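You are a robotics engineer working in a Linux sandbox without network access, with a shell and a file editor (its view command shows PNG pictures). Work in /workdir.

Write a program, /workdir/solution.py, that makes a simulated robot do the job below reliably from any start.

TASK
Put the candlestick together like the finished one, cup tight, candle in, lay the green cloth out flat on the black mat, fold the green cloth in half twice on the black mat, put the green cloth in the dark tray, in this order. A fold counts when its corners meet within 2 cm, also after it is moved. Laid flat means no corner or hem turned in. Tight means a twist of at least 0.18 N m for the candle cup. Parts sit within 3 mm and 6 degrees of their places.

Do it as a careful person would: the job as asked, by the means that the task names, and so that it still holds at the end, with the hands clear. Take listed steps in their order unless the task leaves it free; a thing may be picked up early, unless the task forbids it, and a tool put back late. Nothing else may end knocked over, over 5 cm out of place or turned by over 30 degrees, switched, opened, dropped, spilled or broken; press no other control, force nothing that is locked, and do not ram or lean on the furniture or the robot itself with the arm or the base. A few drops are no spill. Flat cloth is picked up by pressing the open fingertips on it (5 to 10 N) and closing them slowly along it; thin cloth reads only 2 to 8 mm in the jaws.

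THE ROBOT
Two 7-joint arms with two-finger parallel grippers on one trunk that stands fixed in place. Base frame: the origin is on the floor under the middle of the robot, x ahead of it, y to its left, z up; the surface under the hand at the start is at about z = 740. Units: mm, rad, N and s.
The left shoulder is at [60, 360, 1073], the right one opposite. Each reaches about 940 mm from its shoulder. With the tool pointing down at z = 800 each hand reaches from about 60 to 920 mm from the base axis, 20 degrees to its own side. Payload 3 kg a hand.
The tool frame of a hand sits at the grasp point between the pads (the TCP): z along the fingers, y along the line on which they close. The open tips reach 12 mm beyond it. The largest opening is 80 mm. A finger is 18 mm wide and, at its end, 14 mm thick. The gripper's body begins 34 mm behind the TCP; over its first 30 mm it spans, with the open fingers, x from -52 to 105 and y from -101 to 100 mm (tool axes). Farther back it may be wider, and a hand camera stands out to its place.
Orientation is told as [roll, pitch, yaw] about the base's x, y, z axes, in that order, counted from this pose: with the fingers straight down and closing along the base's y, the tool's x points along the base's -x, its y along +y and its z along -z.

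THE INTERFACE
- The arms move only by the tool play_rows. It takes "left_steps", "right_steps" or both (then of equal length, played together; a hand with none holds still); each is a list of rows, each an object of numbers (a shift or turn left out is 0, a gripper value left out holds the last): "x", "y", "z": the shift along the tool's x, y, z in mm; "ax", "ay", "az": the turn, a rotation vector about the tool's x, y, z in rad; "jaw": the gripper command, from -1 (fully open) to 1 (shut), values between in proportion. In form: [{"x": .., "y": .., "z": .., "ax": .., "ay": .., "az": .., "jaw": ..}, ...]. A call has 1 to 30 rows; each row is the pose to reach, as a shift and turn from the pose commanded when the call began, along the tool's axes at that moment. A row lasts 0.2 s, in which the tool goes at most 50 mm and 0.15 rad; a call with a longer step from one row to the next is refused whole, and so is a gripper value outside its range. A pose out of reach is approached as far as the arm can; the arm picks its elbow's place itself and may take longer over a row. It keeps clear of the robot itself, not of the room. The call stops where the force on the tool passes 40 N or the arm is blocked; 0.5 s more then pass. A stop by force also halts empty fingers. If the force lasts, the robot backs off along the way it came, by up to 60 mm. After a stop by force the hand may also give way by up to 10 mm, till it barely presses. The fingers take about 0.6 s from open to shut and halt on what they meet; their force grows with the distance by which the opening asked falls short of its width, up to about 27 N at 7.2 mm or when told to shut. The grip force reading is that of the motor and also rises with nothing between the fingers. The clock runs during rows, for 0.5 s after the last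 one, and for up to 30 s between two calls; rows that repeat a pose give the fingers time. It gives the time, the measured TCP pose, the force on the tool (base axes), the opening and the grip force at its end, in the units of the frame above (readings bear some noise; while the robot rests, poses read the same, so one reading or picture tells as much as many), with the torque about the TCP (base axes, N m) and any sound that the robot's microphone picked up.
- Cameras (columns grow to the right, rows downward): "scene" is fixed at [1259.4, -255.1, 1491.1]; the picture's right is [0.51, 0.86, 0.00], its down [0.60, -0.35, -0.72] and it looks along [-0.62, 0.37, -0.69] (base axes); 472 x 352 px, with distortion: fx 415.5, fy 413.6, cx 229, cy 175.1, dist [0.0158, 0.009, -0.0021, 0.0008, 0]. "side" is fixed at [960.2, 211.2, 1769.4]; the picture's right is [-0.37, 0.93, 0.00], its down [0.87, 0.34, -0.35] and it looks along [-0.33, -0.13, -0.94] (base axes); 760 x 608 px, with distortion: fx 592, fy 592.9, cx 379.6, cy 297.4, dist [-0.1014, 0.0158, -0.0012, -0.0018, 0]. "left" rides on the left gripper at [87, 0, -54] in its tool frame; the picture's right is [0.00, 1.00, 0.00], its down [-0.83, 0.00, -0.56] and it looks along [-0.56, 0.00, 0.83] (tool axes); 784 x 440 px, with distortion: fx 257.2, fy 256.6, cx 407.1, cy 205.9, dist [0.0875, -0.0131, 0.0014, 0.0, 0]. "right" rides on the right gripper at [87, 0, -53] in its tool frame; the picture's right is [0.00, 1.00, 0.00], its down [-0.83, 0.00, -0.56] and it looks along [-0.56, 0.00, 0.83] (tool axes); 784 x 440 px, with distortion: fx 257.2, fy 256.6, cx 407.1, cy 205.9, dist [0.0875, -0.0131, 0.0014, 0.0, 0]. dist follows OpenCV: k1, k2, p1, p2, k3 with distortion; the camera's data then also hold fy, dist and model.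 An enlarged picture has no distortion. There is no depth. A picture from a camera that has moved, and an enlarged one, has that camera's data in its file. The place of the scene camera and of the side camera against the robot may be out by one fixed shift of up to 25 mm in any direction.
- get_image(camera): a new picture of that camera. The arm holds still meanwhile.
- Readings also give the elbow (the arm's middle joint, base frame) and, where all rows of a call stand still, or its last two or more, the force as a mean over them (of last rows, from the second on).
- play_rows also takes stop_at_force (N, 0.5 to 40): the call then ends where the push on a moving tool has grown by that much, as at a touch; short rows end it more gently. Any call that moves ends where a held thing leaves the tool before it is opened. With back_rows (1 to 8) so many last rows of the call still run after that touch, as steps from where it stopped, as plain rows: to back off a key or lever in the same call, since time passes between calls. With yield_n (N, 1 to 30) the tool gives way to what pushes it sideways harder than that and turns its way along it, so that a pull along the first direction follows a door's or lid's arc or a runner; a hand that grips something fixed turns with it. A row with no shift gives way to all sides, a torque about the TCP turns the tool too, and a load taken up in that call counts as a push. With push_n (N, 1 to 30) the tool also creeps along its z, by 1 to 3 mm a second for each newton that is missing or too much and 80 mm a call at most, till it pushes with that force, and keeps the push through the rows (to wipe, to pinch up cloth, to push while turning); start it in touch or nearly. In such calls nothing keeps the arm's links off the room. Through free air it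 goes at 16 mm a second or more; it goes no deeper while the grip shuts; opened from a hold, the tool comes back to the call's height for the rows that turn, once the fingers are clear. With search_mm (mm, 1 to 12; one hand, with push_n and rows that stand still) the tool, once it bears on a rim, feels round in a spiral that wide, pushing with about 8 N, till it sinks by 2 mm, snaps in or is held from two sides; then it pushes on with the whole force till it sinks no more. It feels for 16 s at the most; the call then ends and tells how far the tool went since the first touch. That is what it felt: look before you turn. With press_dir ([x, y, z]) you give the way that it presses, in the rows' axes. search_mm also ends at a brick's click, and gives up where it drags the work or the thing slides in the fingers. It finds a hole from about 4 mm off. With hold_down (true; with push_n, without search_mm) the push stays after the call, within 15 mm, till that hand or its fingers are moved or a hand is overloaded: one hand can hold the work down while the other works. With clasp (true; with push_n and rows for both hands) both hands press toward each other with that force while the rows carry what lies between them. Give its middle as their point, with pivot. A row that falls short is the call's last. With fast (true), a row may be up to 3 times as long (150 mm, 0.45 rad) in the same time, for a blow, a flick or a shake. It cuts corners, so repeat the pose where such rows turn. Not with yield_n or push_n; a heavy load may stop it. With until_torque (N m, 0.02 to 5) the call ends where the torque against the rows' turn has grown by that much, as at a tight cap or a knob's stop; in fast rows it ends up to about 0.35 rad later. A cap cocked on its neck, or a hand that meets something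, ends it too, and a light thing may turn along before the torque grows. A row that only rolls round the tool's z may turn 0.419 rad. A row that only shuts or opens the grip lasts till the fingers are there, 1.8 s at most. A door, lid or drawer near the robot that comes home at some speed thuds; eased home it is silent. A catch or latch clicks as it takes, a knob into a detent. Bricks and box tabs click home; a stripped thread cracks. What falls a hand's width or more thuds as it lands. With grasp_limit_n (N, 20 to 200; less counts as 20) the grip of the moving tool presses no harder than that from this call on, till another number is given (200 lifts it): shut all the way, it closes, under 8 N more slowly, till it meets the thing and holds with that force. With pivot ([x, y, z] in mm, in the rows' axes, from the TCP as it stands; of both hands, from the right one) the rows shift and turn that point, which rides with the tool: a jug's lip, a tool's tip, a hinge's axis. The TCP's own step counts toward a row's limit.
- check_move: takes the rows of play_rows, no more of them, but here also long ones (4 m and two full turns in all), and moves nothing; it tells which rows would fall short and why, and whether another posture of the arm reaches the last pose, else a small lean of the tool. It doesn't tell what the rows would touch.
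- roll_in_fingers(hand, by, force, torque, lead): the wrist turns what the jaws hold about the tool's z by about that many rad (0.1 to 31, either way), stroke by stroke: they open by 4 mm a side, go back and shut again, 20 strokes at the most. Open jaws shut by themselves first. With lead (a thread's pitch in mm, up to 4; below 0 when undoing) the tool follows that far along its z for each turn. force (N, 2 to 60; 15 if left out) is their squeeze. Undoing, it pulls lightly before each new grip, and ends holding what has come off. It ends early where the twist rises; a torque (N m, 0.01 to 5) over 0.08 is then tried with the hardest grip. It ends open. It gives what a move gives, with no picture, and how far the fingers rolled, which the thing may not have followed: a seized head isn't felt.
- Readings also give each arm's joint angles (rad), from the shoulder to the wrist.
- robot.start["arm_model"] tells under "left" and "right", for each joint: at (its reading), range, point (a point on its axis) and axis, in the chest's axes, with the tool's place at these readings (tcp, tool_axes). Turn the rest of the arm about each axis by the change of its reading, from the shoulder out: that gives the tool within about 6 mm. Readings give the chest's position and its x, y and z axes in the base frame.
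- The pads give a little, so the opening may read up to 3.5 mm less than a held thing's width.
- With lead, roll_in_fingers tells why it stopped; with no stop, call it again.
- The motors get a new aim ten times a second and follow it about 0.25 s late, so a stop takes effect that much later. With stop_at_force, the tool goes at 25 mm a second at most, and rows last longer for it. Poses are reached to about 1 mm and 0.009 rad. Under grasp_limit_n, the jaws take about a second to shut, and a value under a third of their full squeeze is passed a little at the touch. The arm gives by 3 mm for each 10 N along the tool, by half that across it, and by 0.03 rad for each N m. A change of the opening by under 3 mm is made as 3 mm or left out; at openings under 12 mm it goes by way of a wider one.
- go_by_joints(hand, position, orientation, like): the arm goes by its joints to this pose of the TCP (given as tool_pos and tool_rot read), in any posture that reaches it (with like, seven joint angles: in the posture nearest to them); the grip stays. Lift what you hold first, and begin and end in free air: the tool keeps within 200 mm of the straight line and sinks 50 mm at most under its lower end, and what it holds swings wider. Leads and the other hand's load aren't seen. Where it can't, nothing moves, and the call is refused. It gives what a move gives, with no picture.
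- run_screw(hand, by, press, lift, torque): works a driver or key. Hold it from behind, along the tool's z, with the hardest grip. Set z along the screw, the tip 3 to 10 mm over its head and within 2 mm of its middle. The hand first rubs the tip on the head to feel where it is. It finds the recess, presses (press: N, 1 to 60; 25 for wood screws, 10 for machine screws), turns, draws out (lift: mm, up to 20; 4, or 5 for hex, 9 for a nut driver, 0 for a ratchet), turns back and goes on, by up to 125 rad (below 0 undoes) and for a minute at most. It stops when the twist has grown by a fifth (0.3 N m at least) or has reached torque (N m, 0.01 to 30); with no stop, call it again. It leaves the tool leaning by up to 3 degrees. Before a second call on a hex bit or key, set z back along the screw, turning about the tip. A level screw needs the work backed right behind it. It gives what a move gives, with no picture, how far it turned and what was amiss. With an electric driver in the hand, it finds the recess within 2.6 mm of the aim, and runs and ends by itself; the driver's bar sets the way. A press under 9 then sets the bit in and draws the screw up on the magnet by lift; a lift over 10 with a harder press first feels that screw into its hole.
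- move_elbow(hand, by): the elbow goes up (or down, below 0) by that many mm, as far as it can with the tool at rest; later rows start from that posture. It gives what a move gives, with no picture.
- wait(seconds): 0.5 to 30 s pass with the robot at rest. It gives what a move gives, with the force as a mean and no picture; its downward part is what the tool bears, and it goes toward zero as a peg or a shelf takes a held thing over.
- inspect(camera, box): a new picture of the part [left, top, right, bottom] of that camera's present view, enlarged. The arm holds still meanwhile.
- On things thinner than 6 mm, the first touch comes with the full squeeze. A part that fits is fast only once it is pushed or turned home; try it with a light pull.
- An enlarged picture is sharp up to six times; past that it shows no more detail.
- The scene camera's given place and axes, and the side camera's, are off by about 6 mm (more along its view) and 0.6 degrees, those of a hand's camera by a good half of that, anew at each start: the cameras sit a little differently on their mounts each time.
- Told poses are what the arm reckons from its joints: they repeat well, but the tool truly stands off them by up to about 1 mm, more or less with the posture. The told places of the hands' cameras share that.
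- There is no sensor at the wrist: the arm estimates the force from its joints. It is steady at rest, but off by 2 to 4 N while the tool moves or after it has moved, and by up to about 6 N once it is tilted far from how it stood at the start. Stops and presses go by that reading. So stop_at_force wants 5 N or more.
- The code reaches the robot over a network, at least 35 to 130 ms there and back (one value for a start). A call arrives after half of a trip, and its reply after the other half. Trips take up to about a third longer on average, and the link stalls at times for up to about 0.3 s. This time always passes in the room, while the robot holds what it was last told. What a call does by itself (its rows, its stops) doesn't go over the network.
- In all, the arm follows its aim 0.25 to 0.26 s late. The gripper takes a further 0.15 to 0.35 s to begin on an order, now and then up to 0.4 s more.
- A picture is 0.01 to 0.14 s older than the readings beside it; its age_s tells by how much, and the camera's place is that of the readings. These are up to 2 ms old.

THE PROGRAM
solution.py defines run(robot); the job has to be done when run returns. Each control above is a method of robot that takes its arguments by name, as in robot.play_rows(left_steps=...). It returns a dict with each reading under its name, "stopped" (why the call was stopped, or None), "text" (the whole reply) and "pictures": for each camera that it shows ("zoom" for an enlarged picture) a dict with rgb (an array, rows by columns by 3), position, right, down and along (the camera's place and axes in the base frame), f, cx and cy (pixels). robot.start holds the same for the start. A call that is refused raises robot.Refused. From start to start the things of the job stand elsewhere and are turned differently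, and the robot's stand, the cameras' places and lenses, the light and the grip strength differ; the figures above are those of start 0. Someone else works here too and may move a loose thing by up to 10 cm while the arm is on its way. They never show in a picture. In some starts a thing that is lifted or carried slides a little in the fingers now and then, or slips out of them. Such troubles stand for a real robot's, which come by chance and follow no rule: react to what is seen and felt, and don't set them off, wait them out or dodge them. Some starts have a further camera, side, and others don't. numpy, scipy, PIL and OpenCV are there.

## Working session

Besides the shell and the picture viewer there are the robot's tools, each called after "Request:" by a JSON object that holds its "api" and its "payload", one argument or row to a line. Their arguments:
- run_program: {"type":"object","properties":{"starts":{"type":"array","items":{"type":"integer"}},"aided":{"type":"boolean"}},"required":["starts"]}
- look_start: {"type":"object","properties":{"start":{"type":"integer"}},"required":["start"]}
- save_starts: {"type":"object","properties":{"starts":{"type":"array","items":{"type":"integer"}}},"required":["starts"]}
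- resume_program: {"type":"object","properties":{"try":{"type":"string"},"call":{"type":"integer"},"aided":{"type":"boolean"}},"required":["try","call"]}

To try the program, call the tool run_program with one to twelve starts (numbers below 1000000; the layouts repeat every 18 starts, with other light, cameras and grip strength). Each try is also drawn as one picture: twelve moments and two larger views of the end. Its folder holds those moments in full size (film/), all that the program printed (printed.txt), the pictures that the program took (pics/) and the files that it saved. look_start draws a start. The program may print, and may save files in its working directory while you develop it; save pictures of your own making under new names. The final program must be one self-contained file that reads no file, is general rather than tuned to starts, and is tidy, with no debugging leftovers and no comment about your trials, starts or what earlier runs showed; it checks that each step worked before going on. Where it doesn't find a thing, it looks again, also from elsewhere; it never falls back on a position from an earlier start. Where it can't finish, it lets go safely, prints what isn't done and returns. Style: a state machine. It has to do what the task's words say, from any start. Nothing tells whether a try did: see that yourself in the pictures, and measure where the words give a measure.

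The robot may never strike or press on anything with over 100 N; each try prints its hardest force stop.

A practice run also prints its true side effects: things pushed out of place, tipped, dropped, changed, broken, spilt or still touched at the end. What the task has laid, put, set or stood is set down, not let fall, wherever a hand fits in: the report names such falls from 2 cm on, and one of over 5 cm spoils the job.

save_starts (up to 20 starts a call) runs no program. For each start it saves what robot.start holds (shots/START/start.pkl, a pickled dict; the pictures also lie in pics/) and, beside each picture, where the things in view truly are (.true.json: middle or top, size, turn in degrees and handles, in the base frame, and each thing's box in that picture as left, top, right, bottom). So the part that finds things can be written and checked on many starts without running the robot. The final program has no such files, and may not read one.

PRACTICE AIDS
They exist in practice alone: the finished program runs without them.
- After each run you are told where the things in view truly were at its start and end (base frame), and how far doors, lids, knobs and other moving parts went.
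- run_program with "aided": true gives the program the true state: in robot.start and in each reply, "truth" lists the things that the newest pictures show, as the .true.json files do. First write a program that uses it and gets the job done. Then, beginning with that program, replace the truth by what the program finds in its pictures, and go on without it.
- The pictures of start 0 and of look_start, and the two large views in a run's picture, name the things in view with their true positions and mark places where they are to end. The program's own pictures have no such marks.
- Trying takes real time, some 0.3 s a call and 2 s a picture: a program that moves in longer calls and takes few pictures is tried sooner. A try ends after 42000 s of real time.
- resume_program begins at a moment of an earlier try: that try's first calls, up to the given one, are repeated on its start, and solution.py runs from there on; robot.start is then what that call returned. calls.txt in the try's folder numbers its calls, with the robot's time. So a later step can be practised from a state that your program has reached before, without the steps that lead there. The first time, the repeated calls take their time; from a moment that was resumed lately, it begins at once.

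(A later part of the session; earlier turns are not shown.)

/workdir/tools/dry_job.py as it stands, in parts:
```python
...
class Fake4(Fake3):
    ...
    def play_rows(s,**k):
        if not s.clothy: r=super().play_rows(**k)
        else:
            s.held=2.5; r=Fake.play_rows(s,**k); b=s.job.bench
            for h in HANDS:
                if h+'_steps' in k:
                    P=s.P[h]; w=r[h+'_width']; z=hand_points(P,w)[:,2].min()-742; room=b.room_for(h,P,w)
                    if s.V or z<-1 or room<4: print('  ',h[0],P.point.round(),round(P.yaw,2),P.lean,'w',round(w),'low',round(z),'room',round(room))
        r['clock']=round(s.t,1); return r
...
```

```bash
cd /workdir; cat src/70_cloth.py
```

```text
# ---------------------------------------------------------------------------------------------------------------
# The cloth
# ---------------------------------------------------------------------------------------------------------------

@dataclass
class Grip:
    """Where a hand pinches: one fingertip on the cloth, the other just outside its edge."""
    pose: Pose
    inward: np.ndarray
    opening: float
    cost: float
    inset: float = 0.0  # along the hem, from the tip that it stands for


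class ClothWork:
    """Spreads, folds and puts away the cloth, judging each step by a picture from above."""

    OPENING = 44.0
    OUTSIDE = 5.0  # from the outer fingertip to the cloth's edge
    INSET = 14.0  # from the middle of the fingers to the edge beside them
    CORNER_INSET = 38.0  # the same at the cloth's own corners, which keep a curl if they are pinched
    PRESS = 7.0
    TUCK = 48.0  # a pinch at an edge takes up this much of the cloth
    PEEL = 33.0  # so much farther in, both fingertips are on the upper layer and leave the lower ones
    FOLD_OPENING = 46.0
    FOLD_INSET = 26.0  # nearer to the hem, the pinch may catch a slanting wrinkle
    APEX_INSET = 10.0  # the apex is the middle of the first fold, where all layers are joined
    ARCH_HEIGHT = 55.0
    ARCH_MORE = 12.0  # if the lower layer did not rise far enough
    BOTH_LAYERS, WELL_NIPPED = 3.6, 4.2  # how thick a ridge of two layers is in the jaws, at the least and as a rule
    ARCH_INSET = 110.0
    ARCH_OPENING = 37.0
    ARCH_LEANS = (0.1, 0.52)  # one behind the other, the hands have to lean apart
    LETTING_GO = ((12, 0), (12, 5), (18, 8), (24, 11), (30, 14), (36, 17), (36, 20), (36, 22))  # opening and way ahead
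    INTO_TRAY = (((-45.0, -80.0), 62.0, 0.9), ((-50.0, -10.0), 62.0, 0.7), ((-25.0, 42.0), 55.0, 0.3),
                 ((32.0, 64.0), 42.0, 0.0))  # the apex's place, height and turn

    def __init__(self, bench):
        self.bench, self.arms = bench, bench.arms
        self.let_go = []  # (place, corner likeness) of what the hands held last
        self.missed = []  # grips that closed on nothing
        self.areas = []  # since it was last shaken out
        self.steps_bunched = 0  # for how many steps it has stayed far from open
        self.turn_over = False  # whether the cloth has to be turned over before it is laid out again

    def seen_from(self, hand, middle, size=None):
        """The cloth in an enlarged picture from above a place; None if it does not show.

        The picture takes in a square of the given size, or else whatever the whole view shows of the cloth."""
        bench, z = self.bench, self.bench.spot(middle)[2] + 4.0
        bench.park(*(other for other in HANDS if other != hand))
        bench.cruise(hand, bench.overhead(hand, middle - [15.0, 0.0], 400.0 if size else 470.0), width=80.0)
        if size:
            return Shape.seen_in(self.arms.zoom(hand, at(middle, z) + size / 2 * SQUARE), z, middle)
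        shape = Shape.seen_in(self.arms.look(hand), z, middle)
        if shape is None:
            return None
        closer = Shape.seen_in(self.arms.zoom(hand, at(shape.outline[::8, None], z) + 40.0 * SQUARE), z, middle)
        return closer if closer and closer.whole else shape

    def look(self, hand, middle, size):
        """The cloth from above: enlarged if it lies where it is expected, else wherever wider views show it."""
        shape = self.seen_from(hand, middle, size)
        if shape and shape.whole:
            return shape
        for hand, middle in ((hand, (middle + shape.centre) / 2 - [10.0, 0.0] if shape else middle),
                             ("left", self.bench.tray.centre), ("right", self.bench.mat.centre - [100.0, 200.0])):
            if shape := self.seen_from(hand, middle):
                return shape
        raise Setback("the green cloth is not to be seen")

    # Pinching ----------------------------------------------------------------------------------------------------

    def grips_at(self, hand, middle, inward, opening):
        """The ways in which a hand can close along a direction at a place."""
        bench, grips = self.bench, []
        tips = middle + np.outer([-1, 1], inward) * (opening / 2 + 7.0)
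        if not bench.grid.lookup(bench.top, tips, False).all():
            return grips
        ground = max(bench.spot(tip)[2] for tip in tips)
        for yaw in wrap(angle_of(inward) - math.pi / 2) + math.pi * np.arange(-2, 3):
            outward = way(yaw) * math.copysign(1.0, way(yaw) @ way(heading(hand, middle)))
            for tilt in np.arange(0.0, 0.55, 0.05):
                pose = Pose(at(middle, ground + TIP), yaw, tilt * outward)
                if yaw_allowed(hand, pose) and reach_left(hand, pose) > 5.0:
                    pose = bench.resting(pose, opening, ground)
                    if all(bench.room_for(hand, pose, width) >= 5.0 for width in (opening, opening / 2, 0.0)):
                        again = sum(norm(old.pose.point - pose.point) < 35.0 and old.inward @ inward > 0.9
                                    for old in self.missed)
                        grips.append(Grip(pose, inward, opening, tilt + 0.5 * again))
                    break
        return grips

    def grips_on(self, hand, shape, tip):
        """Pinches at a tip.  They close along the threads, for a fold across them can leave a kink."""
        near = tip.point + self.INSET * math.sqrt(2) * tip.inward
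        opening = self.OPENING + min(16.0, 8.0 * sum(norm(old.pose.point[:2] - near) < 50.0 for old in self.missed))
        inset = self.CORNER_INSET if tip.likeness > 0.45 else self.INSET
        grips = []
        for angle in shape.weave(near) + math.pi / 2 * np.arange(4):
            inward = way(angle)
            if inward @ tip.inward > 0.4:
                start = near + (inset - self.INSET) * left_of(inward) * math.copysign(1.0, left_of(inward) @ tip.inward)
                edge = next((d for d in range(1, 36) if not shape.covers(start - d * inward)), 36)
                middle = start + (opening / 2 - edge - self.OUTSIDE + tip.depth) * inward
                if shape.covers(middle + (opening / 2 + 5.0) * inward):
                    grips += [dataclasses.replace(grip, inset=inset) for grip in self.grips_at(hand, middle, inward, opening)]
        return grips

    def approach(self, grips):
        """The way to the grips: one hand after the other at cruising height, then down together."""
        above = {hand: self.bench.aloft(hand, grip.pose.point, grip.pose.yaw) for hand, grip in grips.items()}
        down = {hand: [grip.pose.moved(UP * 80.0), grip.pose.moved(UP * 14.0)] for hand, grip in grips.items()}
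        return above, down

    def can_reach(self, grips, then=()):
        above, down = self.approach(grips)
        arms, bench = self.arms, self.bench
        if len(grips) == 2:
            turned = bench.parking("left", above["left"].yaw)
            paths = {"left": [arms.aim["left"], turned, above["left"]], "right": [above["right"]] * 3}
        elif "left" in grips:
            paths = {"left": [arms.aim["left"], above["left"]], "right": [bench.parking("right")] * 2}
            down["right"] = [bench.parking("right")] * 2
        else:
            paths = {"right": [above["right"]]}
        return arms.can_follow({hand: path + down[hand] + [poses[hand] for poses in then]
                                for hand, path in paths.items()})

    def pinch(self, grips, lift=25.0):
        if "right" not in grips:
            self.bench.park("right")
        self.go_to(grips)
        self.close_on(grips, lift)

    def go_to(self, grips):
        above, down = self.approach(grips)
        for hand in sorted(grips, reverse=True):
            self.bench.cruise(hand, above[hand], width=grips[hand].opening)
            if self.arms.wound_up(hand):
                self.bench.unwind(hand)
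                self.bench.cruise(hand, above[hand])
        if self.arms.follow(down) or self.arms.fell_short:
            raise Setback("the way down to the cloth was blocked")

    def close_on(self, grips, lift):
        """Press the open fingertips on the cloth, close them slowly along it and lift a little."""
        arms = self.arms
        arms.follow({hand: [grip.pose.moved(UP * 5.0)] for hand, grip in grips.items()}, step=10.0)
        shares = np.array([1.0, 1.0, 1.0, 1.0, 0.75, 0.5, 0.0])
        arms.play({hand: [arms.aim[hand]] * len(shares) for hand in grips},
                  {hand: shares * grip.opening for hand, grip in grips.items()}, push_n=self.PRESS, grasp_limit_n=200.0)
        arms.jaws(0.0, *grips)
        arms.follow({hand: [arms.aim[hand].moved(UP * lift)] for hand in grips}, step=13.0)
        empty = [grip for hand, grip in grips.items() if not self.holds(hand)]
        if empty:
            self.missed += empty
            self.release(grips)
            raise Setback("the fingers closed on nothing")
        self.missed = []

    def holds(self, hand):
        return 0.4 < self.arms.width(hand) < 25.0

    def release(self, hands, z=None, hover=4.0, widest=56.0, stroke=None):
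        """Set down what the hands hold, open them as far as there is room, maybe stroke away, and lift them off."""
        arms, bench = self.arms, self.bench
        z = bench.mat_z if z is None else z
        ends = {hand: bench.resting(arms.aim[hand], widest, z, hover) for hand in hands}
        opening = next((width for width in np.arange(widest, 16.0, -8.0)
                        if all(bench.room_for(hand, pose, width) >= 5.0 for hand, pose in ends.items())), 16.0)
        arms.follow({hand: [pose] for hand, pose in ends.items()}, step=12.0)
        arms.jaws(opening, *hands)
        for hand in hands if stroke is not None else ():
            end = self.reaching(hand, ends[hand].point + stroke, ends[hand].yaw)
            ends[hand] = end.at_height(max(end.point[2], bench.resting(end, opening, z, hover).point[2]))
        arms.follow({hand: [end.moved(UP * up) for up in (0.0, 15.0, 55.0)] for hand, end in ends.items()}, step=15.0)
        bench.rise(*hands)

    def carry(self, paths, step=30.0):
        stopped = self.arms.follow(paths, step=step)
        if not all(self.holds(hand) for hand in paths):
            raise Setback("the cloth slipped out of the fingers")
        if stopped:
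            stopped = self.arms.follow({hand: path[-1:] for hand, path in paths.items()}, step=step)
        astray = max(norm(self.arms.pose(hand).point - path[-1].point) for hand, path in paths.items())
        if stopped or astray > 20.0 or not all(self.holds(hand) for hand in paths):
            raise Setback("the hands were stopped while they carried the cloth")

    def reaching(self, hand, point, yaw):
        """The pose nearest to upright at a point, or as near to the point as the arm gets with the hand off the mat."""
        point = np.array(point, float)
        while (pose := within_reach(hand, point, yaw, most=0.95)) is None:
            point[0] -= 4.0
        return pose.at_height(max(point[2], self.bench.resting(pose, 0.0, self.bench.mat_z + 3.0).point[2]))

    # Spreading ---------------------------------------------------------------------------------------------------

    def trail(self, hand):
        """Let the cloth hang from one hand, then draw it across the mat so that its lowest corner trails."""
        bench, here = self.bench, self.arms.aim[hand]
        ends = {"left": [(-175, -150), (65, 105)], "right": [(-165, 175), (25, -125)]}[hand]
        start, end = bench.mat.centre + np.array(ends, float)
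        low, high = np.array(YAW_RANGE[hand]) + sorted((heading(hand, start), heading(hand, end)), reverse=True)
        yaw = float(np.clip(here.yaw, low, high))
        way_points = [at(here.point, bench.mat_z + 220.0), at(start, bench.mat_z + 400.0)]
        self.carry({hand: [self.reaching(hand, point, yaw) for point in way_points]}, 44.0)
        way_points = [at(start + 0.25 * (end - start), bench.mat_z + 340.0), at(end, bench.mat_z + 40.0)]
        self.carry({hand: [self.reaching(hand, point, yaw) for point in way_points]})
        self.release([hand], hover=10.0)
        return end

    def shake_out(self, shape, tips):
        """With one hand: from a true corner if one shows, else from the tip that hung lowest, else from the middle."""
        self.areas, self.turn_over = [], False
        origin = self.let_go[0][0] if self.let_go else shape.centre
        reach = max((norm(tip.point - origin) for tip in tips), default=0.0)
        choices = [(grip.cost - 1.5 * max(tip.likeness - 0.4, 0) - norm(tip.point - origin) / reach
                    + (0.3 if hand == "right" else 0.0) + 0.02 * abs(grip.pose.yaw - self.arms.aim[hand].yaw),
                    hand, grip, tip) for tip in tips for hand in HANDS for grip in self.grips_on(hand, shape, tip)]
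        free = self.bench.grid.lookup(self.bench.top & (self.bench.padded[2][1] < 0), shape.grid.xy, False)
        depth = ndimage.distance_transform_edt(shape.mask & free)
        middle = shape.grid.xy[np.unravel_index(np.argmax(depth), depth.shape)]
        choices += [(0.2 + grip.cost, hand, grip, Tip(middle, way(0.0), np.eye(2), 0.0)) for hand in HANDS for turn in (0, 1)
                    for grip in self.grips_at(hand, middle, way(shape.weave(middle) + turn * math.pi / 2), 64.0)]
        for _, hand, grip, tip in sorted(choices, key=lambda choice: choice[0])[:10]:
            if self.can_reach({hand: grip}):
                self.pinch({hand: grip})
                self.let_go = [(self.trail(hand), tip.likeness)]
                return
        raise Setback("no part of the cloth can be pinched")

    def line(self, x, height, span, yaws):
        """Both hands side by side over the mat."""
        middle = self.bench.mat.centre[1] - 12.0 + max(0.0, span - 290.0) / 4
        poses = {hand: self.reaching(hand, (x, middle + side * span / 2, self.bench.mat_z + height), yaws[hand])
                 for hand, side in zip(HANDS, (1, -1))}
        x = min(pose.point[0] for pose in poses.values())
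        return {hand: self.reaching(hand, (x, *pose.point[1:]), pose.yaw) for hand, pose in poses.items()}

    def carry_both(self, lines, step=30.0):
        self.carry({hand: [poses[hand] for poses in lines] for hand in HANDS}, step)

    def hanging(self, grips):
        """The yaws and the span with which both hands first hold up the cloth."""
        across = (grips["left"].pose.point - grips["right"].pose.point)[:2]
        turn = wrap(math.pi / 2 - angle_of(across))
        return {hand: grip.pose.yaw + turn for hand, grip in grips.items()}, norm(across) - 8.0

    def pair_up(self, shape, pairs):
        """Grips for both hands on the best pair of tips that they can take together; the pairs come with a cost."""
        options = functools.cache(lambda hand, k: self.grips_on(hand, shape, tips[k]))
        tips = [tip for _, left, right in pairs for tip in (left, right)]
        number = {id(tip): k for k, tip in enumerate(tips)}
< truncated lines 255-337 >
..., other) for one, other in itertools.combinations(tips, 2)]
        couples += [(-1.2 * tip.likeness, tip, end) for tip in tips if tip.likeness > 0.6 for end in shape.hem_ends(tip)]
        pairs = []
        for cost, one, other in couples:
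            length = norm(one.point - other.point)
            cost += max(0.0, CLOTH_SIDE - length) / 250.0 + 0.8 * (length > CLOTH_SIDE + 35.0)
            cost -= 0.25 * (along_side(one, other) + along_side(other, one))
            for left, right in ((one, other), (other, one)):
                across = unit(left.point - right.point)
                if length > 150.0 and across[1] > -0.25:
                    pairs.append((cost + 0.15 * (1 - across[1]), left, right))
        return pairs

    def open_further(self, shape):
        """One step toward a flat cloth.  A folded side hem would stay folded between two hands, and layers that keep
        together have to be peeled apart."""
        tips = shape.tips()
        share = shape.area / CLOTH_SIDE ** 2
        self.areas.append(share)
        self.steps_bunched = (self.steps_bunched + 1) * (share < 0.62)
        if self.steps_bunched > 2 and self.steps_bunched % 2 == 0:
            tips = [dataclasses.replace(tip, depth=self.PEEL * (tip.likeness > 0.45)) for tip in tips]
        stalled = len(self.areas) > 3 and max(self.areas[-3:]) < min(0.92, max(self.areas[:-3]) + 0.03)
        frame = Rectangle.around(shape.outline)
        side_folded = 0.7 < share < 0.92 and frame.size[1] < CLOTH_SIDE - 20.0 and shape.area > 0.92 * frame.size.prod()
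        if share > 0.27 and not stalled and not side_folded:
            grips, chosen = self.pair_up(shape, self.pairs(shape, tips))
            if grips:
                return self.spread(grips, chosen)
        self.shake_out(shape, tips)

    def unfold(self, shape):
        """Lift the upper layer by its free corners: a strip's with both hands, a packet's with one."""
        self.areas, self.steps_bunched, self.turn_over = [], 0, False
        corners, axes = shape.corners(), Rectangle.around(shape.outline).axes
        right, left = (Tip(corners[k], unit(-SQUARE[k, :2] @ axes), axes, 1.0, self.PEEL) for k in (0, 3))
        if norm(left.point - right.point) > 0.8 * CLOTH_SIDE:
            grips, chosen = self.pair_up(shape, [(0.0, left, right)])
            if grips:
                return self.spread(grips, chosen)
        self.shake_out(shape, [right])

    def smooth(self, shape, corners, layers):
        """Press these corners down with shut fingers; a single layer is stroked outward first."""
        arms, bench = self.arms, self.bench
        points = shape.meeting_points()[0][corners]
        for hand, side in (("right", -1), ("left", 1)):
            mine = points[side * (points[:, 1] - bench.mat.centre[1] + 70.0) > 0]
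            for number, corner in enumerate(mine):
                inward, ground = unit(shape.centre - corner), bench.spot(corner)[2]
                end = self.reaching(hand, at(corner + 14.0 * inward, ground + TIP), heading(hand, corner) - side * 3.0)
                end = bench.resting(end.moved(at(-TIP * end.lean, 0.0)), 0.0, ground, 3.0 + 2.0 * layers)
                start = end.moved(at(45.0 * inward, 0.0) if layers == 1 else 20.0 * UP)
                if number == 0:
                    bench.park(*(other for other in HANDS if other != hand))
                    bench.cruise(hand, bench.aloft(hand, start.point, start.yaw), width=0.0)
                if min(bench.room_for(hand, pose, 0.0) for pose in (start, end)) >= 4.0:
                    if (arms.move(hand, start.moved(UP * 45.0)) or arms.move(hand, start, end, step=12.0)
                            or arms.play({hand: [arms.aim[hand]] * 4}, push_n=self.PRESS)):
                        raise Setback("the way to a corner of the cloth was blocked")
                    arms.move(hand, end.moved(UP * 45.0), step=25.0)

    def put_down(self):
        """After a setback: whatever the hands still hold is brought over the mat and laid down there."""
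        arms, bench = self.arms, self.bench
        holding = [hand for hand in HANDS if self.holds(hand)]
        if holding:
            middle = np.mean([arms.aim[hand].point for hand in holding], 0)
            settled = middle[2] < bench.mat_z + 75.0 and bench.mat.outside(middle[:2]) < -40.0
            if len(holding) == 1 and not settled:
                self.draw_back(*(hand for hand in HANDS if hand not in holding))
                self.let_go = [(self.trail(holding[0]), 0.0)]
                return
            for goal in () if settled else (middle[:2], bench.mat.centre - [70.0, 0.0]):
                shift = at(goal, bench.mat_z + 200.0) - np.mean([arms.aim[hand].point for hand in holding], 0)
                self.carry({hand: [arms.aim[hand].moved(shift)] for hand in holding})
            self.release(holding, hover=15.0, widest=32.0)
        self.draw_back(*HANDS)

    def draw_back(self, *hands):
        """Park empty hands; a low right hand may be under the left arm, so it first moves out to its side."""
        bench, here = self.bench, self.arms.aim["right"]
        if "right" in hands and here.point[2] < bench.mat_z + 100.0 and abs(here.point[1] - bench.mat.centre[1]) < 60.0:
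            self.arms.move("right", here.moved([-40.0, 0.0, 45.0]), here.moved([-60.0, -130.0, 150.0]))
        bench.park(*hands)

    # Folding -----------------------------------------------------------------------------------------------------

    def draw_in(self, yaws, places, end):
        """Lift the cloth so that it hangs free, and draw it straight in over the table's edge.

        A curve would drag the lower layer aside."""
        z, aim, out = self.bench.mat_z, self.arms.aim, self.before_table
        self.carry({hand: [self.reaching(hand, at(aim[hand].point, z + 185.0), aim[hand].yaw)] for hand in HANDS}, 25.0)
        for leg, step in ((((out, 185),), 30.0), (((out, 75), (out + 90, 55), (end, 30)), 20.0)):
            self.carry({hand: [self.reaching(hand, (x, places[hand], z + height), yaws[hand]) for x, height in leg]
                        for hand in HANDS}, step)

    def lay_ridge(self):
        """Let go of a fold.  The hands go on while they open, so that its ridge falls ahead and not back."""
        arms, bench = self.arms, self.bench
        widths, aheads = zip(*self.LETTING_GO)
        ends = {hand: bench.resting(arms.aim[hand], widths[-1], bench.mat_z, 15.0) for hand in HANDS}
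        arms.follow({hand: [end] for hand, end in ends.items()}, step=12.0)
        arms.play({hand: [end.moved([ahead, 0.0, 0.0]) for ahead in aheads] for hand, end in ends.items()},
                  dict.fromkeys(HANDS, widths))
        if min(arms.width(hand) for hand in HANDS) < widths[-1] - 8.0:
            arms.jaws(widths[-1], *HANDS)
        arms.follow({hand: [drawn_in(hand, end.moved([aheads[-1] + 6.0, 0.0, up])) for up in (15.0, 55.0)]
                     for hand, end in ends.items()}, step=15.0)
        bench.rise(*HANDS)

    def fold_first(self, shape):
        """Both hands take the middles of the side hems."""
        near_right, far_right, far_left, near_left = shape.corners()
        middles = {"left": (near_left + far_left) / 2, "right": (near_right + far_right) / 2}
        across = unit(middles["left"] - middles["right"])
        options = []
        for hand, side in zip(HANDS, (1, -1)):
            edge = next(d for d in range(-25, 100) if shape.covers(middles[hand] - side * d * across))
            middle = middles[hand] - side * (edge + self.FOLD_INSET) * across
            options.append(sorted(self.grips_at(hand, middle, left_of(across), self.FOLD_OPENING),
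                                  key=lambda grip: abs(grip.pose.yaw + side * math.pi / 2)))
        for both in itertools.product(*options):
            grips = dict(zip(HANDS, both))
            if self.can_reach(grips):
                self.pinch(grips)
                yaws, span = self.hanging(grips)
                x, y = self.bench.mat.centre - [34.0, 5.0]
                self.draw_in(yaws, {"left": y + span / 2 + 4.0, "right": y - span / 2 - 4.0}, x)
                return self.lay_ridge()
        raise Setback("the side hems cannot be pinched")

    def left_grip(self, middle, inward, opening):
        grips = self.grips_at("left", middle, inward, opening)
        for grip in sorted(grips, key=lambda grip: grip.cost + abs(grip.pose.yaw)):
            if self.can_reach({"left": grip}):
                return grip
        raise Setback("the folded cloth cannot be pinched")

    def astride(self, middle, height, away, span=0.0, leans=ARCH_LEANS):
        """Both hands astride a line, the left one farther along it, with their cameras outward."""
        return {hand: Pose(at(middle + side * span / 2 * away, self.bench.mat_z + height),
                           angle_of(away) - math.pi * (side > 0), -side * lean * away)
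                for hand, side, lean in zip(HANDS, (1, -1), leans)}

    def take_arch(self, apex, away):
        """On the strip's open side a pinch would raise the upper layer alone.  So the left hand lifts the apex till
        both layers arch, and the right hand, which waits low in front of the strip, nips the arch."""
        arms, bench = self.arms, self.bench
        waiting = self.astride(apex - 205.0 * away, 55.0, away)["right"]
        bench.park("left")
        bench.cruise("right", bench.aloft("right", waiting.point - [0.0, 150.0, 0.0], waiting.yaw), width=self.ARCH_OPENING)
        arms.move("right", waiting.moved([0.0, -110.0, 130.0]), waiting)
        place = apex - self.APEX_INSET * away
        grip = Grip(Pose(at(place, bench.mat_z + TIP), angle_of(away) - math.pi), left_of(away), self.FOLD_OPENING, 0.0)
        self.go_to({"left": grip})
        self.close_on({"left": grip}, 12.0)
        self.check_layers("left")
        self.carry({"left": [self.astride(place, self.ARCH_HEIGHT, away)["left"]]}, 12.0)
        ends = (bench.resting(self.astride(apex - (self.ARCH_INSET + more) * away, 0.0, away)["right"], 0.0, bench.mat_z, 3.0)
                for more in (0.0, 8.0, 16.0))
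        end = next((end for end in ends if arms.can_follow({"right": [end.moved(UP * 38.0), end]})), None)
        if end is None or arms.move("right", end.moved(UP * 38.0), step=20.0) or arms.move("right", end, step=8.0):
            raise Setback("the way to the arch was blocked")
        self.nip("right", self.ARCH_OPENING)
        if arms.thickness("right") < self.WELL_NIPPED:
            arms.jaws(self.ARCH_OPENING, "right")
            self.carry({"left": [arms.aim["left"].moved(UP * self.ARCH_MORE)]}, 6.0)
            self.nip("right", self.ARCH_OPENING)
        self.check_layers("right")

    def check_layers(self, hand):
        if self.arms.thickness(hand) < self.BOTH_LAYERS:
            raise Misfold("the " + hand + " hand has not got both layers")

    def nip(self, hand, opening):
        """Take a ridge that stands already, without rubbing on the upper layer."""
        shares = np.array([1.0, 0.66, 0.33, 0.0])
        self.arms.play({hand: [self.arms.aim[hand]] * len(shares)}, {hand: shares * opening})
        self.arms.jaws(0.0, hand)

    def fold_second(self, shape):
        """Both hands hold the strip up by its middle, turn a quarter round and draw it in over the table's edge."""
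        arms, bench = self.arms, self.bench
        corners = np.array(shape.corners())
        middle, away = corners.mean(0), unit(corners[[1, 2]].sum(0) - corners[[0, 3]].sum(0))
        self.take_arch(middle + away * next(d for d in range(200) if not shape.covers(middle + d * away)), away)
        ridge = arms.aim["left"].point - arms.aim["right"].point
        middle, span = (arms.aim["right"].point + ridge / 2)[:2], norm(ridge) + 2.0
        level = np.array([0.04, 0.04 + self.ARCH_LEANS[1] - min(math.asin(ridge[2] / norm(ridge)), 0.3)])
        across, end = way(math.pi / 2), bench.mat.centre + [-24.0, 50.0]
        while reach_left("right", self.astride(end + [26.0, 0.0], 15.0, across, span, level)["right"]) < 6.0:
            end -= [0.0, 4.0] if end[1] > bench.mat.centre[1] - 58.0 else [3.0, 1.0]
        out = np.array([self.before_table, end[1]])
        self.carry_both([self.astride(middle, height, away, span) for height in (80.0, 180.0)], 20.0)
        turning = [self.astride(middle + share * (out - middle), 185.0, way(angle_of(away) * (1 - share) + share * math.pi / 2),
                                span, level + min(2.0 - 2.0 * share, 1.0) * (self.ARCH_LEANS - level))
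                   for share in (0.25, 0.5, 0.75, 1.0)]
        self.carry_both(turning, 25.0)
        stops = ((out, 75.0), (out + [90.0, 0.0], 55.0), (end, 32.0), (end + [24.0, 0.0], 30.0))
        for apart in (0.0, 0.1, 0.2):
            lines = [self.astride(place, height, across, span, level + apart) for place, height in stops]
            if arms.can_follow({hand: [poses[hand] for poses in lines] for hand in HANDS}):
                break
        self.carry_both(lines[:-1], 20.0)
        self.lay_ridge()

    def standing_up(self, shape):
        """By how many mm the packet's free corner reaches farther out in a slanting view than it does from above:
        a layer that stands up there shows beyond the others."""
        bench, (free, _, apex, _) = self.bench, shape.corners()
        outward = unit(free - apex)
        yaw = wrap(angle_of(outward) + math.pi / 2) - math.pi / 2
        pose = self.reaching("left", at(free - 143.0 * outward, bench.mat_z + 176.0), yaw)
        bench.cruise("left", pose, width=80.0)
        view = self.arms.zoom("left", at(free, bench.mat_z) + 70.0 * SQUARE)
        slanting = Shape.seen_in(view, bench.mat_z + 4.0, free)
        return 0.0 if slanting is None else (slanting.outline @ outward).max() - (shape.outline @ outward).max()

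    def stow(self, shape):
        """The left hand takes the packet by its apex and draws it low over the rim; hanging, its layers would part."""
        bench, tray = self.bench, self.bench.tray
        free, _, apex, _ = shape.corners()
        inward, diagonal = unit(free - apex), unit(tray.axes.sum(0))
        grip = self.left_grip(apex + (self.OPENING / 2 - self.OUTSIDE) * inward, inward, self.OPENING)
        self.pinch({"left": grip}, 20.0)
        start, yaw = grip.pose.point[:2], grip.pose.yaw + wrap(angle_of(-diagonal) - angle_of(inward))
        stops = [(tray.place(place), height, turn) for place, height, turn in self.INTO_TRAY]
        if tray.outside(start) > 0.0:
            stops.insert(0, ((start + tray.place([-30.0, -110.0])) / 2, 50.0, 0.6))
        else:
            stops = stops[-1:]
        self.carry({"left": [self.reaching("left", at(place, bench.mat_z + height), yaw + turn)
                             for place, height, turn in stops]}, 15.0)
        self.release(["left"], z=bench.table_z + TRAY_FLOOR, hover=16.0, widest=24.0, stroke=at(14.0 * diagonal, 10.0))
```

```bash
cd /workdir; cat src/20_arms.py src/50_bench.py
```

```text
# ---------------------------------------------------------------------------------------------------------------
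# The arms
# ---------------------------------------------------------------------------------------------------------------

class Arms:
    """Moves the hands through poses given in the base frame, and takes pictures."""

    ROWS_PER_CALL = 30
    TURN_PER_ROW = 0.135
    ROLL_PER_ROW = 0.38

    def __init__(self, robot):
        self.robot = robot
        self.reading = robot.start
        self.fell_short = False
        self.camera_error = {hand: np.zeros(6) for hand in HANDS}
        self.aim = {hand: self.pose(hand) for hand in HANDS}
        self.unsure = dict.fromkeys(HANDS, False)
        self.gains = {}
        for hand in HANDS:
            fingers = [self.pose(hand).place(corners) for corners in hand_solids(self.width(hand))[:2]]
            self.gains[hand] = View(robot.start["pictures"][hand], hand).white_balance(fingers)

    def pose(self, hand):
        """The measured pose; the last joint tells how far the wrist is wound up."""
        point = self.reading[hand + "_tool_pos"]
        axes = Rotation.from_euler("xyz", self.reading[hand + "_tool_rot"]).as_matrix() @ FINGERS_DOWN
        wound = self.reading[hand + "_joint angles"][6]
        return Pose.from_axes(point, axes, heading(hand, point) + (wound if hand == "left" else -wound))

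    def width(self, hand):
        return self.reading[hand + "_width"]

    def thickness(self, hand):
        """Of soft things in the jaws, as it would read without the squeeze."""
        return self.width(hand) + 0.03 * self.reading[hand + "_gripper_force"]

    def force(self, hand):
        return np.array(self.reading[hand + "_ft_force"], float)

    def twist(self, hand):
        return self.reading[hand + "_torque"][2]

    def row(self, hand, pose, width):
        start = self.aim[hand]
        shift = start.axes.T @ (pose.point - start.point)
        turn = Rotation.from_matrix(start.axes.T @ pose.axes).as_rotvec()
        if norm(pose.lean - start.lean) < 1e-9:
            turn = np.array([0.0, 0.0, start.yaw - pose.yaw])
        elif abs(pose.yaw - start.yaw) > math.pi:
            turn *= 1 - 2 * math.pi / norm(turn)
        row = dict(zip(("x", "y", "z", "ax", "ay", "az"), map(float, np.r_[shift, turn])))
        if width is not None:
            row["jaw"] = float(np.clip(1 - width / 40, -1, 1))
        return row

    def play(self, poses, widths=None, **options):
        """One call: for each hand a list of poses, one to a row, and maybe one of openings.  Tells why it stopped."""
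        steps = {hand + "_steps": [self.row(hand, pose, widths[hand][i] if widths else None)
                                   for i, pose in enumerate(rows)] for hand, rows in poses.items()}
        before = dict(self.aim)
        self.reading = self.robot.play_rows(**steps, **options)
        stopped = self.reading["stopped"]
        self.fell_short = "out of reach" in self.reading["text"]
        for hand, rows in poses.items():
            self.track_aim(hand, [before[hand]] + rows, stopped, "push_n" in options)
        return stopped

    def track_aim(self, hand, rows, stopped, pushed):
        """Rows count from the commanded pose, which is not told: follow it from the rows and the readings.

        A push leaves it deeper than the hand is; by how much shows after the next move through free air."""
        measured = self.pose(hand)
        free = norm(self.force(hand)) < 7.0
        if stopped or pushed or self.fell_short:
            self.aim[hand], self.unsure[hand] = measured, pushed and not stopped
        elif self.unsure[hand] and free and norm(rows[-1].point - rows[0].point) > 10.0:
            self.aim[hand], self.unsure[hand] = measured, False
        else:
            astray = norm(measured.point - rows[-1].point) > 4.0 or rows[-1].angle_to(measured) > 0.05
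            self.aim[hand] = rows[-1].blend(measured, free * (0.6 if astray else 0.25))

    def follow(self, paths, step=40.0, width=None, rest=0, **options):
        """Go through waypoints, both hands in step.  Tells why it stopped, or None."""
        rows = {hand: [] for hand in paths}
        here = {hand: self.aim[hand] for hand in paths}
        for leg in zip(*paths.values()):
            goals = dict(zip(paths, leg))
            count = max(self.rows_needed(here[hand], goals[hand], step) for hand in paths)
            for hand in paths:
                rows[hand] += [here[hand].blend(goals[hand], (i + 1) / count) for i in range(count)]
            here = goals
        rows = {hand: poses + poses[-1:] * rest for hand, poses in rows.items()}
        total = len(next(iter(rows.values())))
        first = 0
        while first < total:
            last = self.end_of_call(rows, first, total)
            part = {hand: poses[first:last] for hand, poses in rows.items()}
            widths = None if width is None else {hand: [width] * (last - first) for hand in paths}
            if any(self.rows_needed(self.aim[hand], part[hand][0], 46.0, 0.148) > 1 for hand in paths):
                stopped = self.follow({hand: part[hand][:1] for hand in paths}, min(step, 30.0), width, **options)
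                last = first + 1
            else:
                stopped = self.play(part, widths, **options)
            if stopped:
                return stopped
            first = last
        return None

    def rows_needed(self, start, goal, step, turn=TURN_PER_ROW):
        only_rolls = norm(goal.point - start.point) < 1e-6 and norm(goal.lean - start.lean) < 1e-9
        turns = start.angle_to(goal) / (self.ROLL_PER_ROW + 1e-6 if only_rolls else turn)
        return max(1, math.ceil(max(norm(goal.point - start.point) / step, turns) - 1e-6))

    def end_of_call(self, rows, first, total):
        """A call takes 30 rows and well under half a turn."""
        last = first + 1
        while last < min(total, first + self.ROWS_PER_CALL) and all(
                self.aim[hand].angle_to(poses[last]) < 2.9 for hand, poses in rows.items()):
            last += 1
        return last

    def can_follow(self, paths):
        """Whether the robot reckons that it can go through these waypoints."""
        rows = {hand: [] for hand in paths}
        here = {hand: self.aim[hand] for hand in paths}
        for leg in zip(*paths.values()):
            goals = dict(zip(paths, leg))
            count = max(self.rows_needed(here[hand], goals[hand], 600.0, 1.2) for hand in paths)
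            for hand in paths:
                rows[hand] += [self.row(hand, here[hand].blend(goals[hand], (i + 1) / count), None)
                               for i in range(count)]
            here = goals
        try:
            reply = self.robot.check_move(**{hand + "_steps": steps for hand, steps in rows.items()})
        except self.robot.Refused:
            return False
        return "would fall short" not in reply["text"]

    def move(self, hand, *poses, **options):
        return self.follow({hand: poses}, **options)

    def roll(self, hand, angle, per_row=ROLL_PER_ROW, **options):
        """Turn a hand about its own axis, in one call."""
        count = max(1, math.ceil(abs(angle) / per_row))
        return self.play({hand: [self.aim[hand].turned(angle * (k + 1) / count) for k in range(count)]}, **options)

    def centre(self, hand, offset, xy):
        """Bring a point that rides with the tool over a place, going by the readings."""
        for _ in range(3):
            miss = xy - self.pose(hand).place(offset)[:2]
            if norm(miss) > 0.45:
                self.move(hand, self.aim[hand].moved(at(0.85 * miss, 0.0)))

    def jaws(self, width, *hands, **options):
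        """Open or shut the jaws; a call that ends early, as when soft things give, is repeated."""
        for _ in range(4):
            if not self.play({hand: [self.aim[hand]] for hand in hands}, {hand: [width] for hand in hands}, **options):
                return

    def wound_up(self, hand):
        """The shoulder's first and third joint may creep round against each other, fastest if the second is negative."""
        first, second, third = self.reading[hand + "_joint angles"][:3]
        return max(abs(first), abs(third)) > (1.6 if second > 0.0 else 0.85)

    def unwind(self, hand):
        """Take up the present pose anew, with the shoulder's joints in the middle of their ranges."""
        position, orientation, angles = (self.reading[hand + name] for name in ("_tool_pos", "_tool_rot", "_joint angles"))
        with contextlib.suppress(self.robot.Refused):
            self.reading = self.robot.go_by_joints(hand=hand, position=list(position), orientation=list(orientation),
                                                   like=[0.0, 0.0, 0.0, *angles[3:]])
        self.aim[hand] = self.pose(hand)

    def view(self, picture, camera):
        view = View(picture, camera, self.gains[camera]).correct(self.camera_error[camera])
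        for hand in HANDS:
            solids = hand_skin(4 * round(self.width(hand) / 4))
            for points in solids[:3] if hand == camera else solids:
                view.paint(view.hidden, self.pose(hand).place(points))
        margin = 2 * int(view.focal[0] / 60) + 1
        view.hidden = cv2.dilate(view.hidden, np.ones((margin, margin), np.uint8))
        return view

    def look(self, camera):
        return self.view(self.robot.get_image(camera=camera)["pictures"][camera], camera)

    def lens(self, hand):
        """The hand's camera as it stands now, without a new picture."""
        start = self.robot.start
        view = View(start["pictures"][hand], hand)
        axes = Rotation.from_euler("xyz", start[hand + "_tool_rot"]).as_matrix() @ FINGERS_DOWN
        pose = self.pose(hand)
        view.told_position = pose.place(axes.T @ (view.told_position - start[hand + "_tool_pos"]))
        view.told_axes = pose.axes @ axes.T @ view.told_axes
        return view.correct(self.camera_error[hand])

    def zoom(self, hand, points):
        """An enlarged picture from the hand's camera that takes in these points."""
        lens = self.lens(hand)
        pixels = np.clip(lens.project(points).reshape(-1, 2), 0, lens.size)
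        low, high = pixels.min(0), pixels.max(0)
        size = lens.size * np.clip(np.max((high - low) / lens.size), 1 / 6, 0.95)
        corner = np.clip((low + high - size) / 2, 0, lens.size - size)
        box = [int(v) for v in np.r_[corner, corner + size]]
        return self.view(self.robot.inspect(camera=hand, box=box)["pictures"]["zoom"], hand)


# ---------------------------------------------------------------------------------------------------------------
# Keeping clear of things
# ---------------------------------------------------------------------------------------------------------------

def hand_points(pose, opening, solids=slice(None)):
    return pose.place(np.concatenate(hand_skin(4 * math.ceil(opening / 4))[solids]))


def forearm_points(hand, pose):
    """The underside of the wrist and of the forearm, with the elbow up."""
    wrist = wrist_of(hand, pose)
    span = min(norm(wrist - SHOULDER[hand]), ARM_SPAN)
    line = unit(wrist - SHOULDER[hand])
    along = (UPPER_ARM ** 2 - FOREARM ** 2 + span ** 2) / (2 * span)
    elbow = SHOULDER[hand] + along * line + math.sqrt(max(UPPER_ARM ** 2 - along ** 2, 0)) * unit(UP - line[2] * line)
    spine = np.r_[np.linspace(pose.point - WRIST_BACK * pose.axes[:, 2], wrist, 5), np.linspace(wrist, elbow, 16)]
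    aside = at(left_of(unit(line[:2])), 0.0)
    rib = np.array([88.0 * math.cos(a) * aside - 64.0 * math.sin(a) * UP for a in np.linspace(0, math.pi, 11)])
    return (spine[:, None] + rib).reshape(-1, 3)


def gap_between_hands(poses, opening):
    left, right = (hand_points(poses[hand], opening)[::2] for hand in HANDS)
    return min(float(KDTree(left).query(right, distance_upper_bound=60.0)[0].min()), 60.0)


class Bench:
    """What is known of the table, and how the hands get about above it."""

    CRUISE = 320.0  # over the table: above all that stands within reach

    def __init__(self, robot):
        self.arms = Arms(robot)
        self.table_z = TABLE_GUESS
        self.mat = self.tray = None
        self.grid = Grid((400, -750), (1150, 850), 5.0)
        self.top = np.ones(self.grid.shape, bool)  # where the table is
        self.heights = np.zeros(self.grid.shape)  # of the things that are not to be moved
        self.padded = []  # the same and the tray's rim, with ever wider margins
        self.standing = {}  # the job's things, each as upright cylinders: (place, radius, height)

    @property
    def mat_z(self):
        return self.table_z + MAT_THICKNESS

    def spot(self, place):
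        """The point of the table top, the mat or the tray's floor at a place."""
        if self.tray.outside(place) < 0:
            return at(place, self.table_z + TRAY_FLOOR)
        return at(place, self.mat_z if self.mat.outside(place) < 0 else self.table_z)

    def room(self, points, ignore=()):
        """The least distance from these points to the things on the table, up to 30 mm."""
        height = points[:, 2] - self.table_z
        least = 30.0
        for margin, heights in self.padded:
            if np.any(height < self.grid.lookup(heights, points, -99.0)):
                least = margin - 5.0
                break
        for name, cylinders in self.standing.items():
            for place, radius, top in () if name in ignore else cylinders:
                aside, above = np.linalg.norm(points[:, :2] - place, axis=1) - radius, height - top
                distance = np.hypot(np.maximum(aside, 0), np.maximum(above, 0)) + np.minimum(np.maximum(aside, above), 0)
                least = min(least, float(distance.min()))
        return least

    def taken(self, places):
        """Which places lie well inside the tray or the things that are not to be moved."""
        inner = ndimage.distance_transform_edt(self.heights) * self.grid.cell > 12.0
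        return self.grid.lookup(inner, places, False) | (self.tray.outside(places) < 0)

    def note_tray(self, tray):
        self.tray, outside = tray, tray.outside(self.grid.xy)
        heights = np.where((outside < 2.5) & (outside > -7.5), TRAY_RIM, self.heights)
        self.padded = [(margin, np.where(tall > 0, tall + margin, -99.0)) for margin in (0.0, 5.0, 10.0, 20.0, 30.0)
                       for tall in [cv2.dilate(heights, disc(margin / self.grid.cell))]]

    def room_for(self, hand, pose, opening, ignore=()):
        return self.room(np.r_[hand_points(pose, opening), forearm_points(hand, pose)], ignore)

    def free_places(self, radius, wish, enough, ignore=()):
        """Places on the bare table for a round thing, best first: with enough room round it, and near a wish."""
        bare = self.top & (self.padded[0][1] < 0) & (self.mat.outside(self.grid.xy) > 0)
        room = (ndimage.distance_transform_edt(bare) - 0.5) * self.grid.cell
        for name, cylinders in self.standing.items():
            for place, wide, _ in () if name in ignore else cylinders:
                room = np.minimum(room, np.linalg.norm(self.grid.xy - place, axis=-1) - wide)
        places, room = self.grid.xy[room > radius + 4.0], room[room > radius + 4.0] - radius
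        return places[np.argsort(0.05 * np.linalg.norm(places - wish, axis=1) - np.minimum(room, enough))]

    def resting(self, pose, opening, z, hover=0.0):
        """The pose raised or lowered till the fingertips hover over a plane, the rest of the hand clear of it."""
        tips = hand_points(pose, opening, slice(2))[:, 2].min() - z - hover
        body = hand_points(pose, opening, slice(2, None))[:, 2].min() - z - 6.0
        return pose.moved(-UP * min(tips, body))

    def aloft(self, hand, point, yaw):
        pose = within_reach(hand, at(point, self.table_z + self.CRUISE), yaw, most=1.0)
        if pose is None:
            raise Setback("a place is out of reach")
        return pose

    def rise(self, *hands):
        """Straight up to cruising height."""
        low = [hand for hand in hands if self.arms.aim[hand].point[2] < self.table_z + self.CRUISE - 15.0]
        paths = {}
        for hand in low:
            here = self.arms.aim[hand]
            top = here.at_height(self.table_z + self.CRUISE)
            paths[hand] = [drawn_in(hand, here.blend(top, 0.4)), drawn_in(hand, top, 10.0)]
        if paths:
            self.arms.follow(paths, step=44.0)

    def parking(self, hand, yaw=None):
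        side = 310.0 if hand == "left" else -390.0
        middle = 90.0 if self.mat is None else self.mat.centre[1]
        return Pose((530.0, middle + side, self.table_z + self.CRUISE), self.arms.aim[hand].yaw if yaw is None else yaw)

    def park(self, *hands):
        self.rise(*hands)
        away = [hand for hand in hands if norm(self.arms.aim[hand].point - self.parking(hand).point) > 20.0]
        paths = {}
        for hand in away:
            spot = self.parking(hand)
            low, high = heading(hand, spot.point) + np.array(YAW_RANGE[hand])
            paths[hand] = [self.parking(hand, np.clip(spot.yaw, low, high))]
        if paths:
            self.arms.follow(paths, step=44.0)

    def unwind(self, *hands):
        """Bring empty arms that are wound up back to their usual posture, well above all things."""
        for hand in filter(self.arms.wound_up, hands):
            self.park(*hands)
            self.arms.move(hand, self.parking(hand).moved([-40.0, 0.0, 90.0]))
            self.arms.unwind(hand)
            self.park(hand)

    def cruise(self, hand, pose, **options):
        """Up, and across to a pose at cruising height; wide turns are made on the spot, where they go faster."""
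        self.rise(hand)
        here = self.arms.aim[hand]
        turn = pose.yaw - here.yaw
        on_the_way = max(norm(pose.point - here.point) / 44.0 * Arms.TURN_PER_ROW - norm(pose.lean - here.lean), 0.3)
        first = here.turned(turn - math.copysign(on_the_way, turn))
        path = [first, pose] if abs(turn) > on_the_way + 0.5 and yaw_allowed(hand, first) else [pose]
        if self.arms.move(hand, *path, step=44.0, **options):
            raise Setback("the " + hand + " hand was stopped on its way")

    def overhead(self, hand, point, height=400.0):
        """The pose from which the hand's camera looks straight down on a point."""
        for lean in np.arange(0.4, 0.75, 0.05):
            pose = Pose(np.zeros(3), math.pi if hand == "right" else -math.pi, (lean, 0.0))
            pose = pose.to(at(point, self.table_z + height) - pose.place([87.0, 0.0, -54.0]))
            if reach_left(hand, pose) > 8.0:
                return pose
        return self.overhead(hand, point - 20.0 * way(heading(hand, point)), height)

    def looks_from(self, hand, poses):
        self.park(*(other for other in HANDS if other != hand))
        views = []
        for pose in poses:
            self.cruise(hand, pose, width=80.0)
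            views.append(self.arms.look(hand))
        return views

    def look_beside_mat(self, shift):
        """Views from all round of the table on the right of the mat."""
        middle = self.mat.centre + shift
        poses = [self.aloft("right", middle + offset, yaw) for offset, yaw in
                 (((-10, -150), -1.2), ((-130, -130), 0.0), ((-130, -360), 0.0), ((-90, -650), 1.4))]
        return self.looks_from("right", poses + [self.overhead("right", middle + [30, -310], 385.0)])

    def find_mat(self):
        views = [self.arms.look(hand) for hand in HANDS]
        for hand, yaw in itertools.product(HANDS, (0.0, -0.9, 0.9)):
            self.mat = find_mat(views, self.table_z)
            if self.mat:
                return views
            views += self.looks_from(hand, [self.parking(hand, yaw)])
        raise Setback("the black mat is not to be seen")

    def touch_mat(self, views):
        """Feel the table's height, on a part of the mat that is in plain view."""
        arms, grid = self.arms, self.grid
        bare = seen_as(lambda view: black(view) & ~cloth_pixels(view), views, grid, self.mat_z)
        room = grid.cell * ndimage.distance_transform_edt(bare & (self.mat.outside(grid.xy) < 0))
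        merit = np.minimum(room, 40.0) - 0.02 * np.linalg.norm(grid.xy - self.mat.place([-140.0, -40.0]), axis=-1)
        spot = grid.xy[np.unravel_index(np.argmax(merit), grid.shape)]
        touching = Pose(at(spot, self.mat_z + TIP), -1.1)
        self.cruise("right", self.aloft("right", spot, touching.yaw), width=0.0)
        arms.move("right", touching.moved(UP * 25.0))
        stopped = arms.move("right", touching.moved(-UP * 20.0), step=3.0, stop_at_force=8.0)
        felt = arms.pose("right").point[2] - TIP - MAT_THICKNESS
        self.rise("right")
        if not stopped:
            raise Setback("the table was not felt")
        self.table_z = felt

    def survey(self, shift):
        """Find the mat, the tray and all that stands about, and how the cameras sit.  Gives the parts' stances."""
        self.rise(*HANDS)
        views = self.find_mat()
        middle = self.mat.centre + shift
        views += self.looks_from("left", [self.overhead("left", middle + [-15, 40]),
                                          self.aloft("left", middle + [-150, 300], 0.0)])
        self.park("left")
        self.touch_mat(views)
        beside = self.look_beside_mat(shift)
        views += beside + self.looks_from("right", [self.overhead("right", middle + [-15, -20]),
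                                                    self.aloft("right", middle + [-20, -170], 1.57)])
        self.mat, self.arms.camera_error = fit_mat_and_cameras(views, self.mat, self.table_z)
        tray = find_tray(views, self.table_z)
        if tray is None:
            raise Setback("the dark tray is not to be seen")
        self.top, heights = map_table(views, self.mat, self.grid, self.table_z)
        parts = find_parts(beside, PARTS, self.table_z)
        if len(parts) < len(PARTS):
            raise Setback("not to be seen: " + ", ".join(part.name for part in PARTS if part not in parts))
        for part, stance in parts.items():
            heights[np.linalg.norm(self.grid.xy - stance.place, axis=-1) < part.radius + 16.0] = 0.0
        heights[tray.outside(self.grid.xy) < 15.0] = 0.0
        self.heights = np.where(heights > 180.0, 280.0, heights)
        self.note_tray(tray)
        return parts

    def check_tray(self):
        """See from where the left hand is whether the tray is still in its place, and follow it if not."""
        seen = find_tray([self.arms.look("left")], self.table_z)
        if seen is None or norm(seen.centre - self.tray.centre) > 15.0:
            above = self.overhead("left", (seen or self.tray).centre)
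            self.note_tray(find_tray(self.looks_from("left", [above]), self.table_z) or self.tray)
```

```bash
mkdir -p /tmp/w; cd /workdir; sed -i 's/s.held=2.5;/s.held=float(os.environ.get("HELD",4.6));/' tools/dry_job.py; cd /tmp/w; (timeout 500 python /workdir/tools/dry_job.py 1 0 3 2>&1 | cut -c1-200 | tail -60)
```

```text
CLOTH open_further 38
CLOTH open_further 67
CLOTH fold_first 99
CLOTH fold_second 130
CLOTH stow 182
CLOTH open_further 232
CLOTH open_further 262
CLOTH fold_first 293
CLOTH fold_second 325
CLOTH stow 377
0 4 sim 402 calls 204 cpu 41 site [  786. -1071.] [0, 0, 0, 0, 0, 0, 0] {}
CLOTH open_further 39
CLOTH open_further 69
CLOTH fold_first 100
   reach! right [739.9  63.7 769. ] 1.57 [-0.  0.] -1
   reach! right [742.9  63.7 769. ] 1.57 [-0.  0.] -3
   reach! right [745.9  63.7 769. ] 1.57 [-0.  0.] -6
   reach! right [747.9  63.7 769. ] 1.57 [-0.  0.] -7
   reach! right [744.5  59.8 776.5] 1.57 [-0.  0.] -2
CLOTH fold_second 131
CLOTH stow 182
CLOTH open_further 234
CLOTH open_further 264
CLOTH fold_first 295
   reach! right [739.9  63.7 769. ] 1.57 [-0.  0.] -1
   reach! right [742.9  63.7 769. ] 1.57 [-0.  0.] -3
   reach! right [745.9  63.7 769. ] 1.57 [-0.  0.] -6
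   reach! right [747.9  63.7 769. ] 1.57 [-0.  0.] -7
   reach! right [744.5  59.8 776.5] 1.57 [-0.  0.] -2
CLOTH fold_second 325
CLOTH stow 377
3 4 sim 403 calls 205 cpu 29 site [ 750. -954.] [0, 0, 0, 0, 0, 0, 0] {}
```

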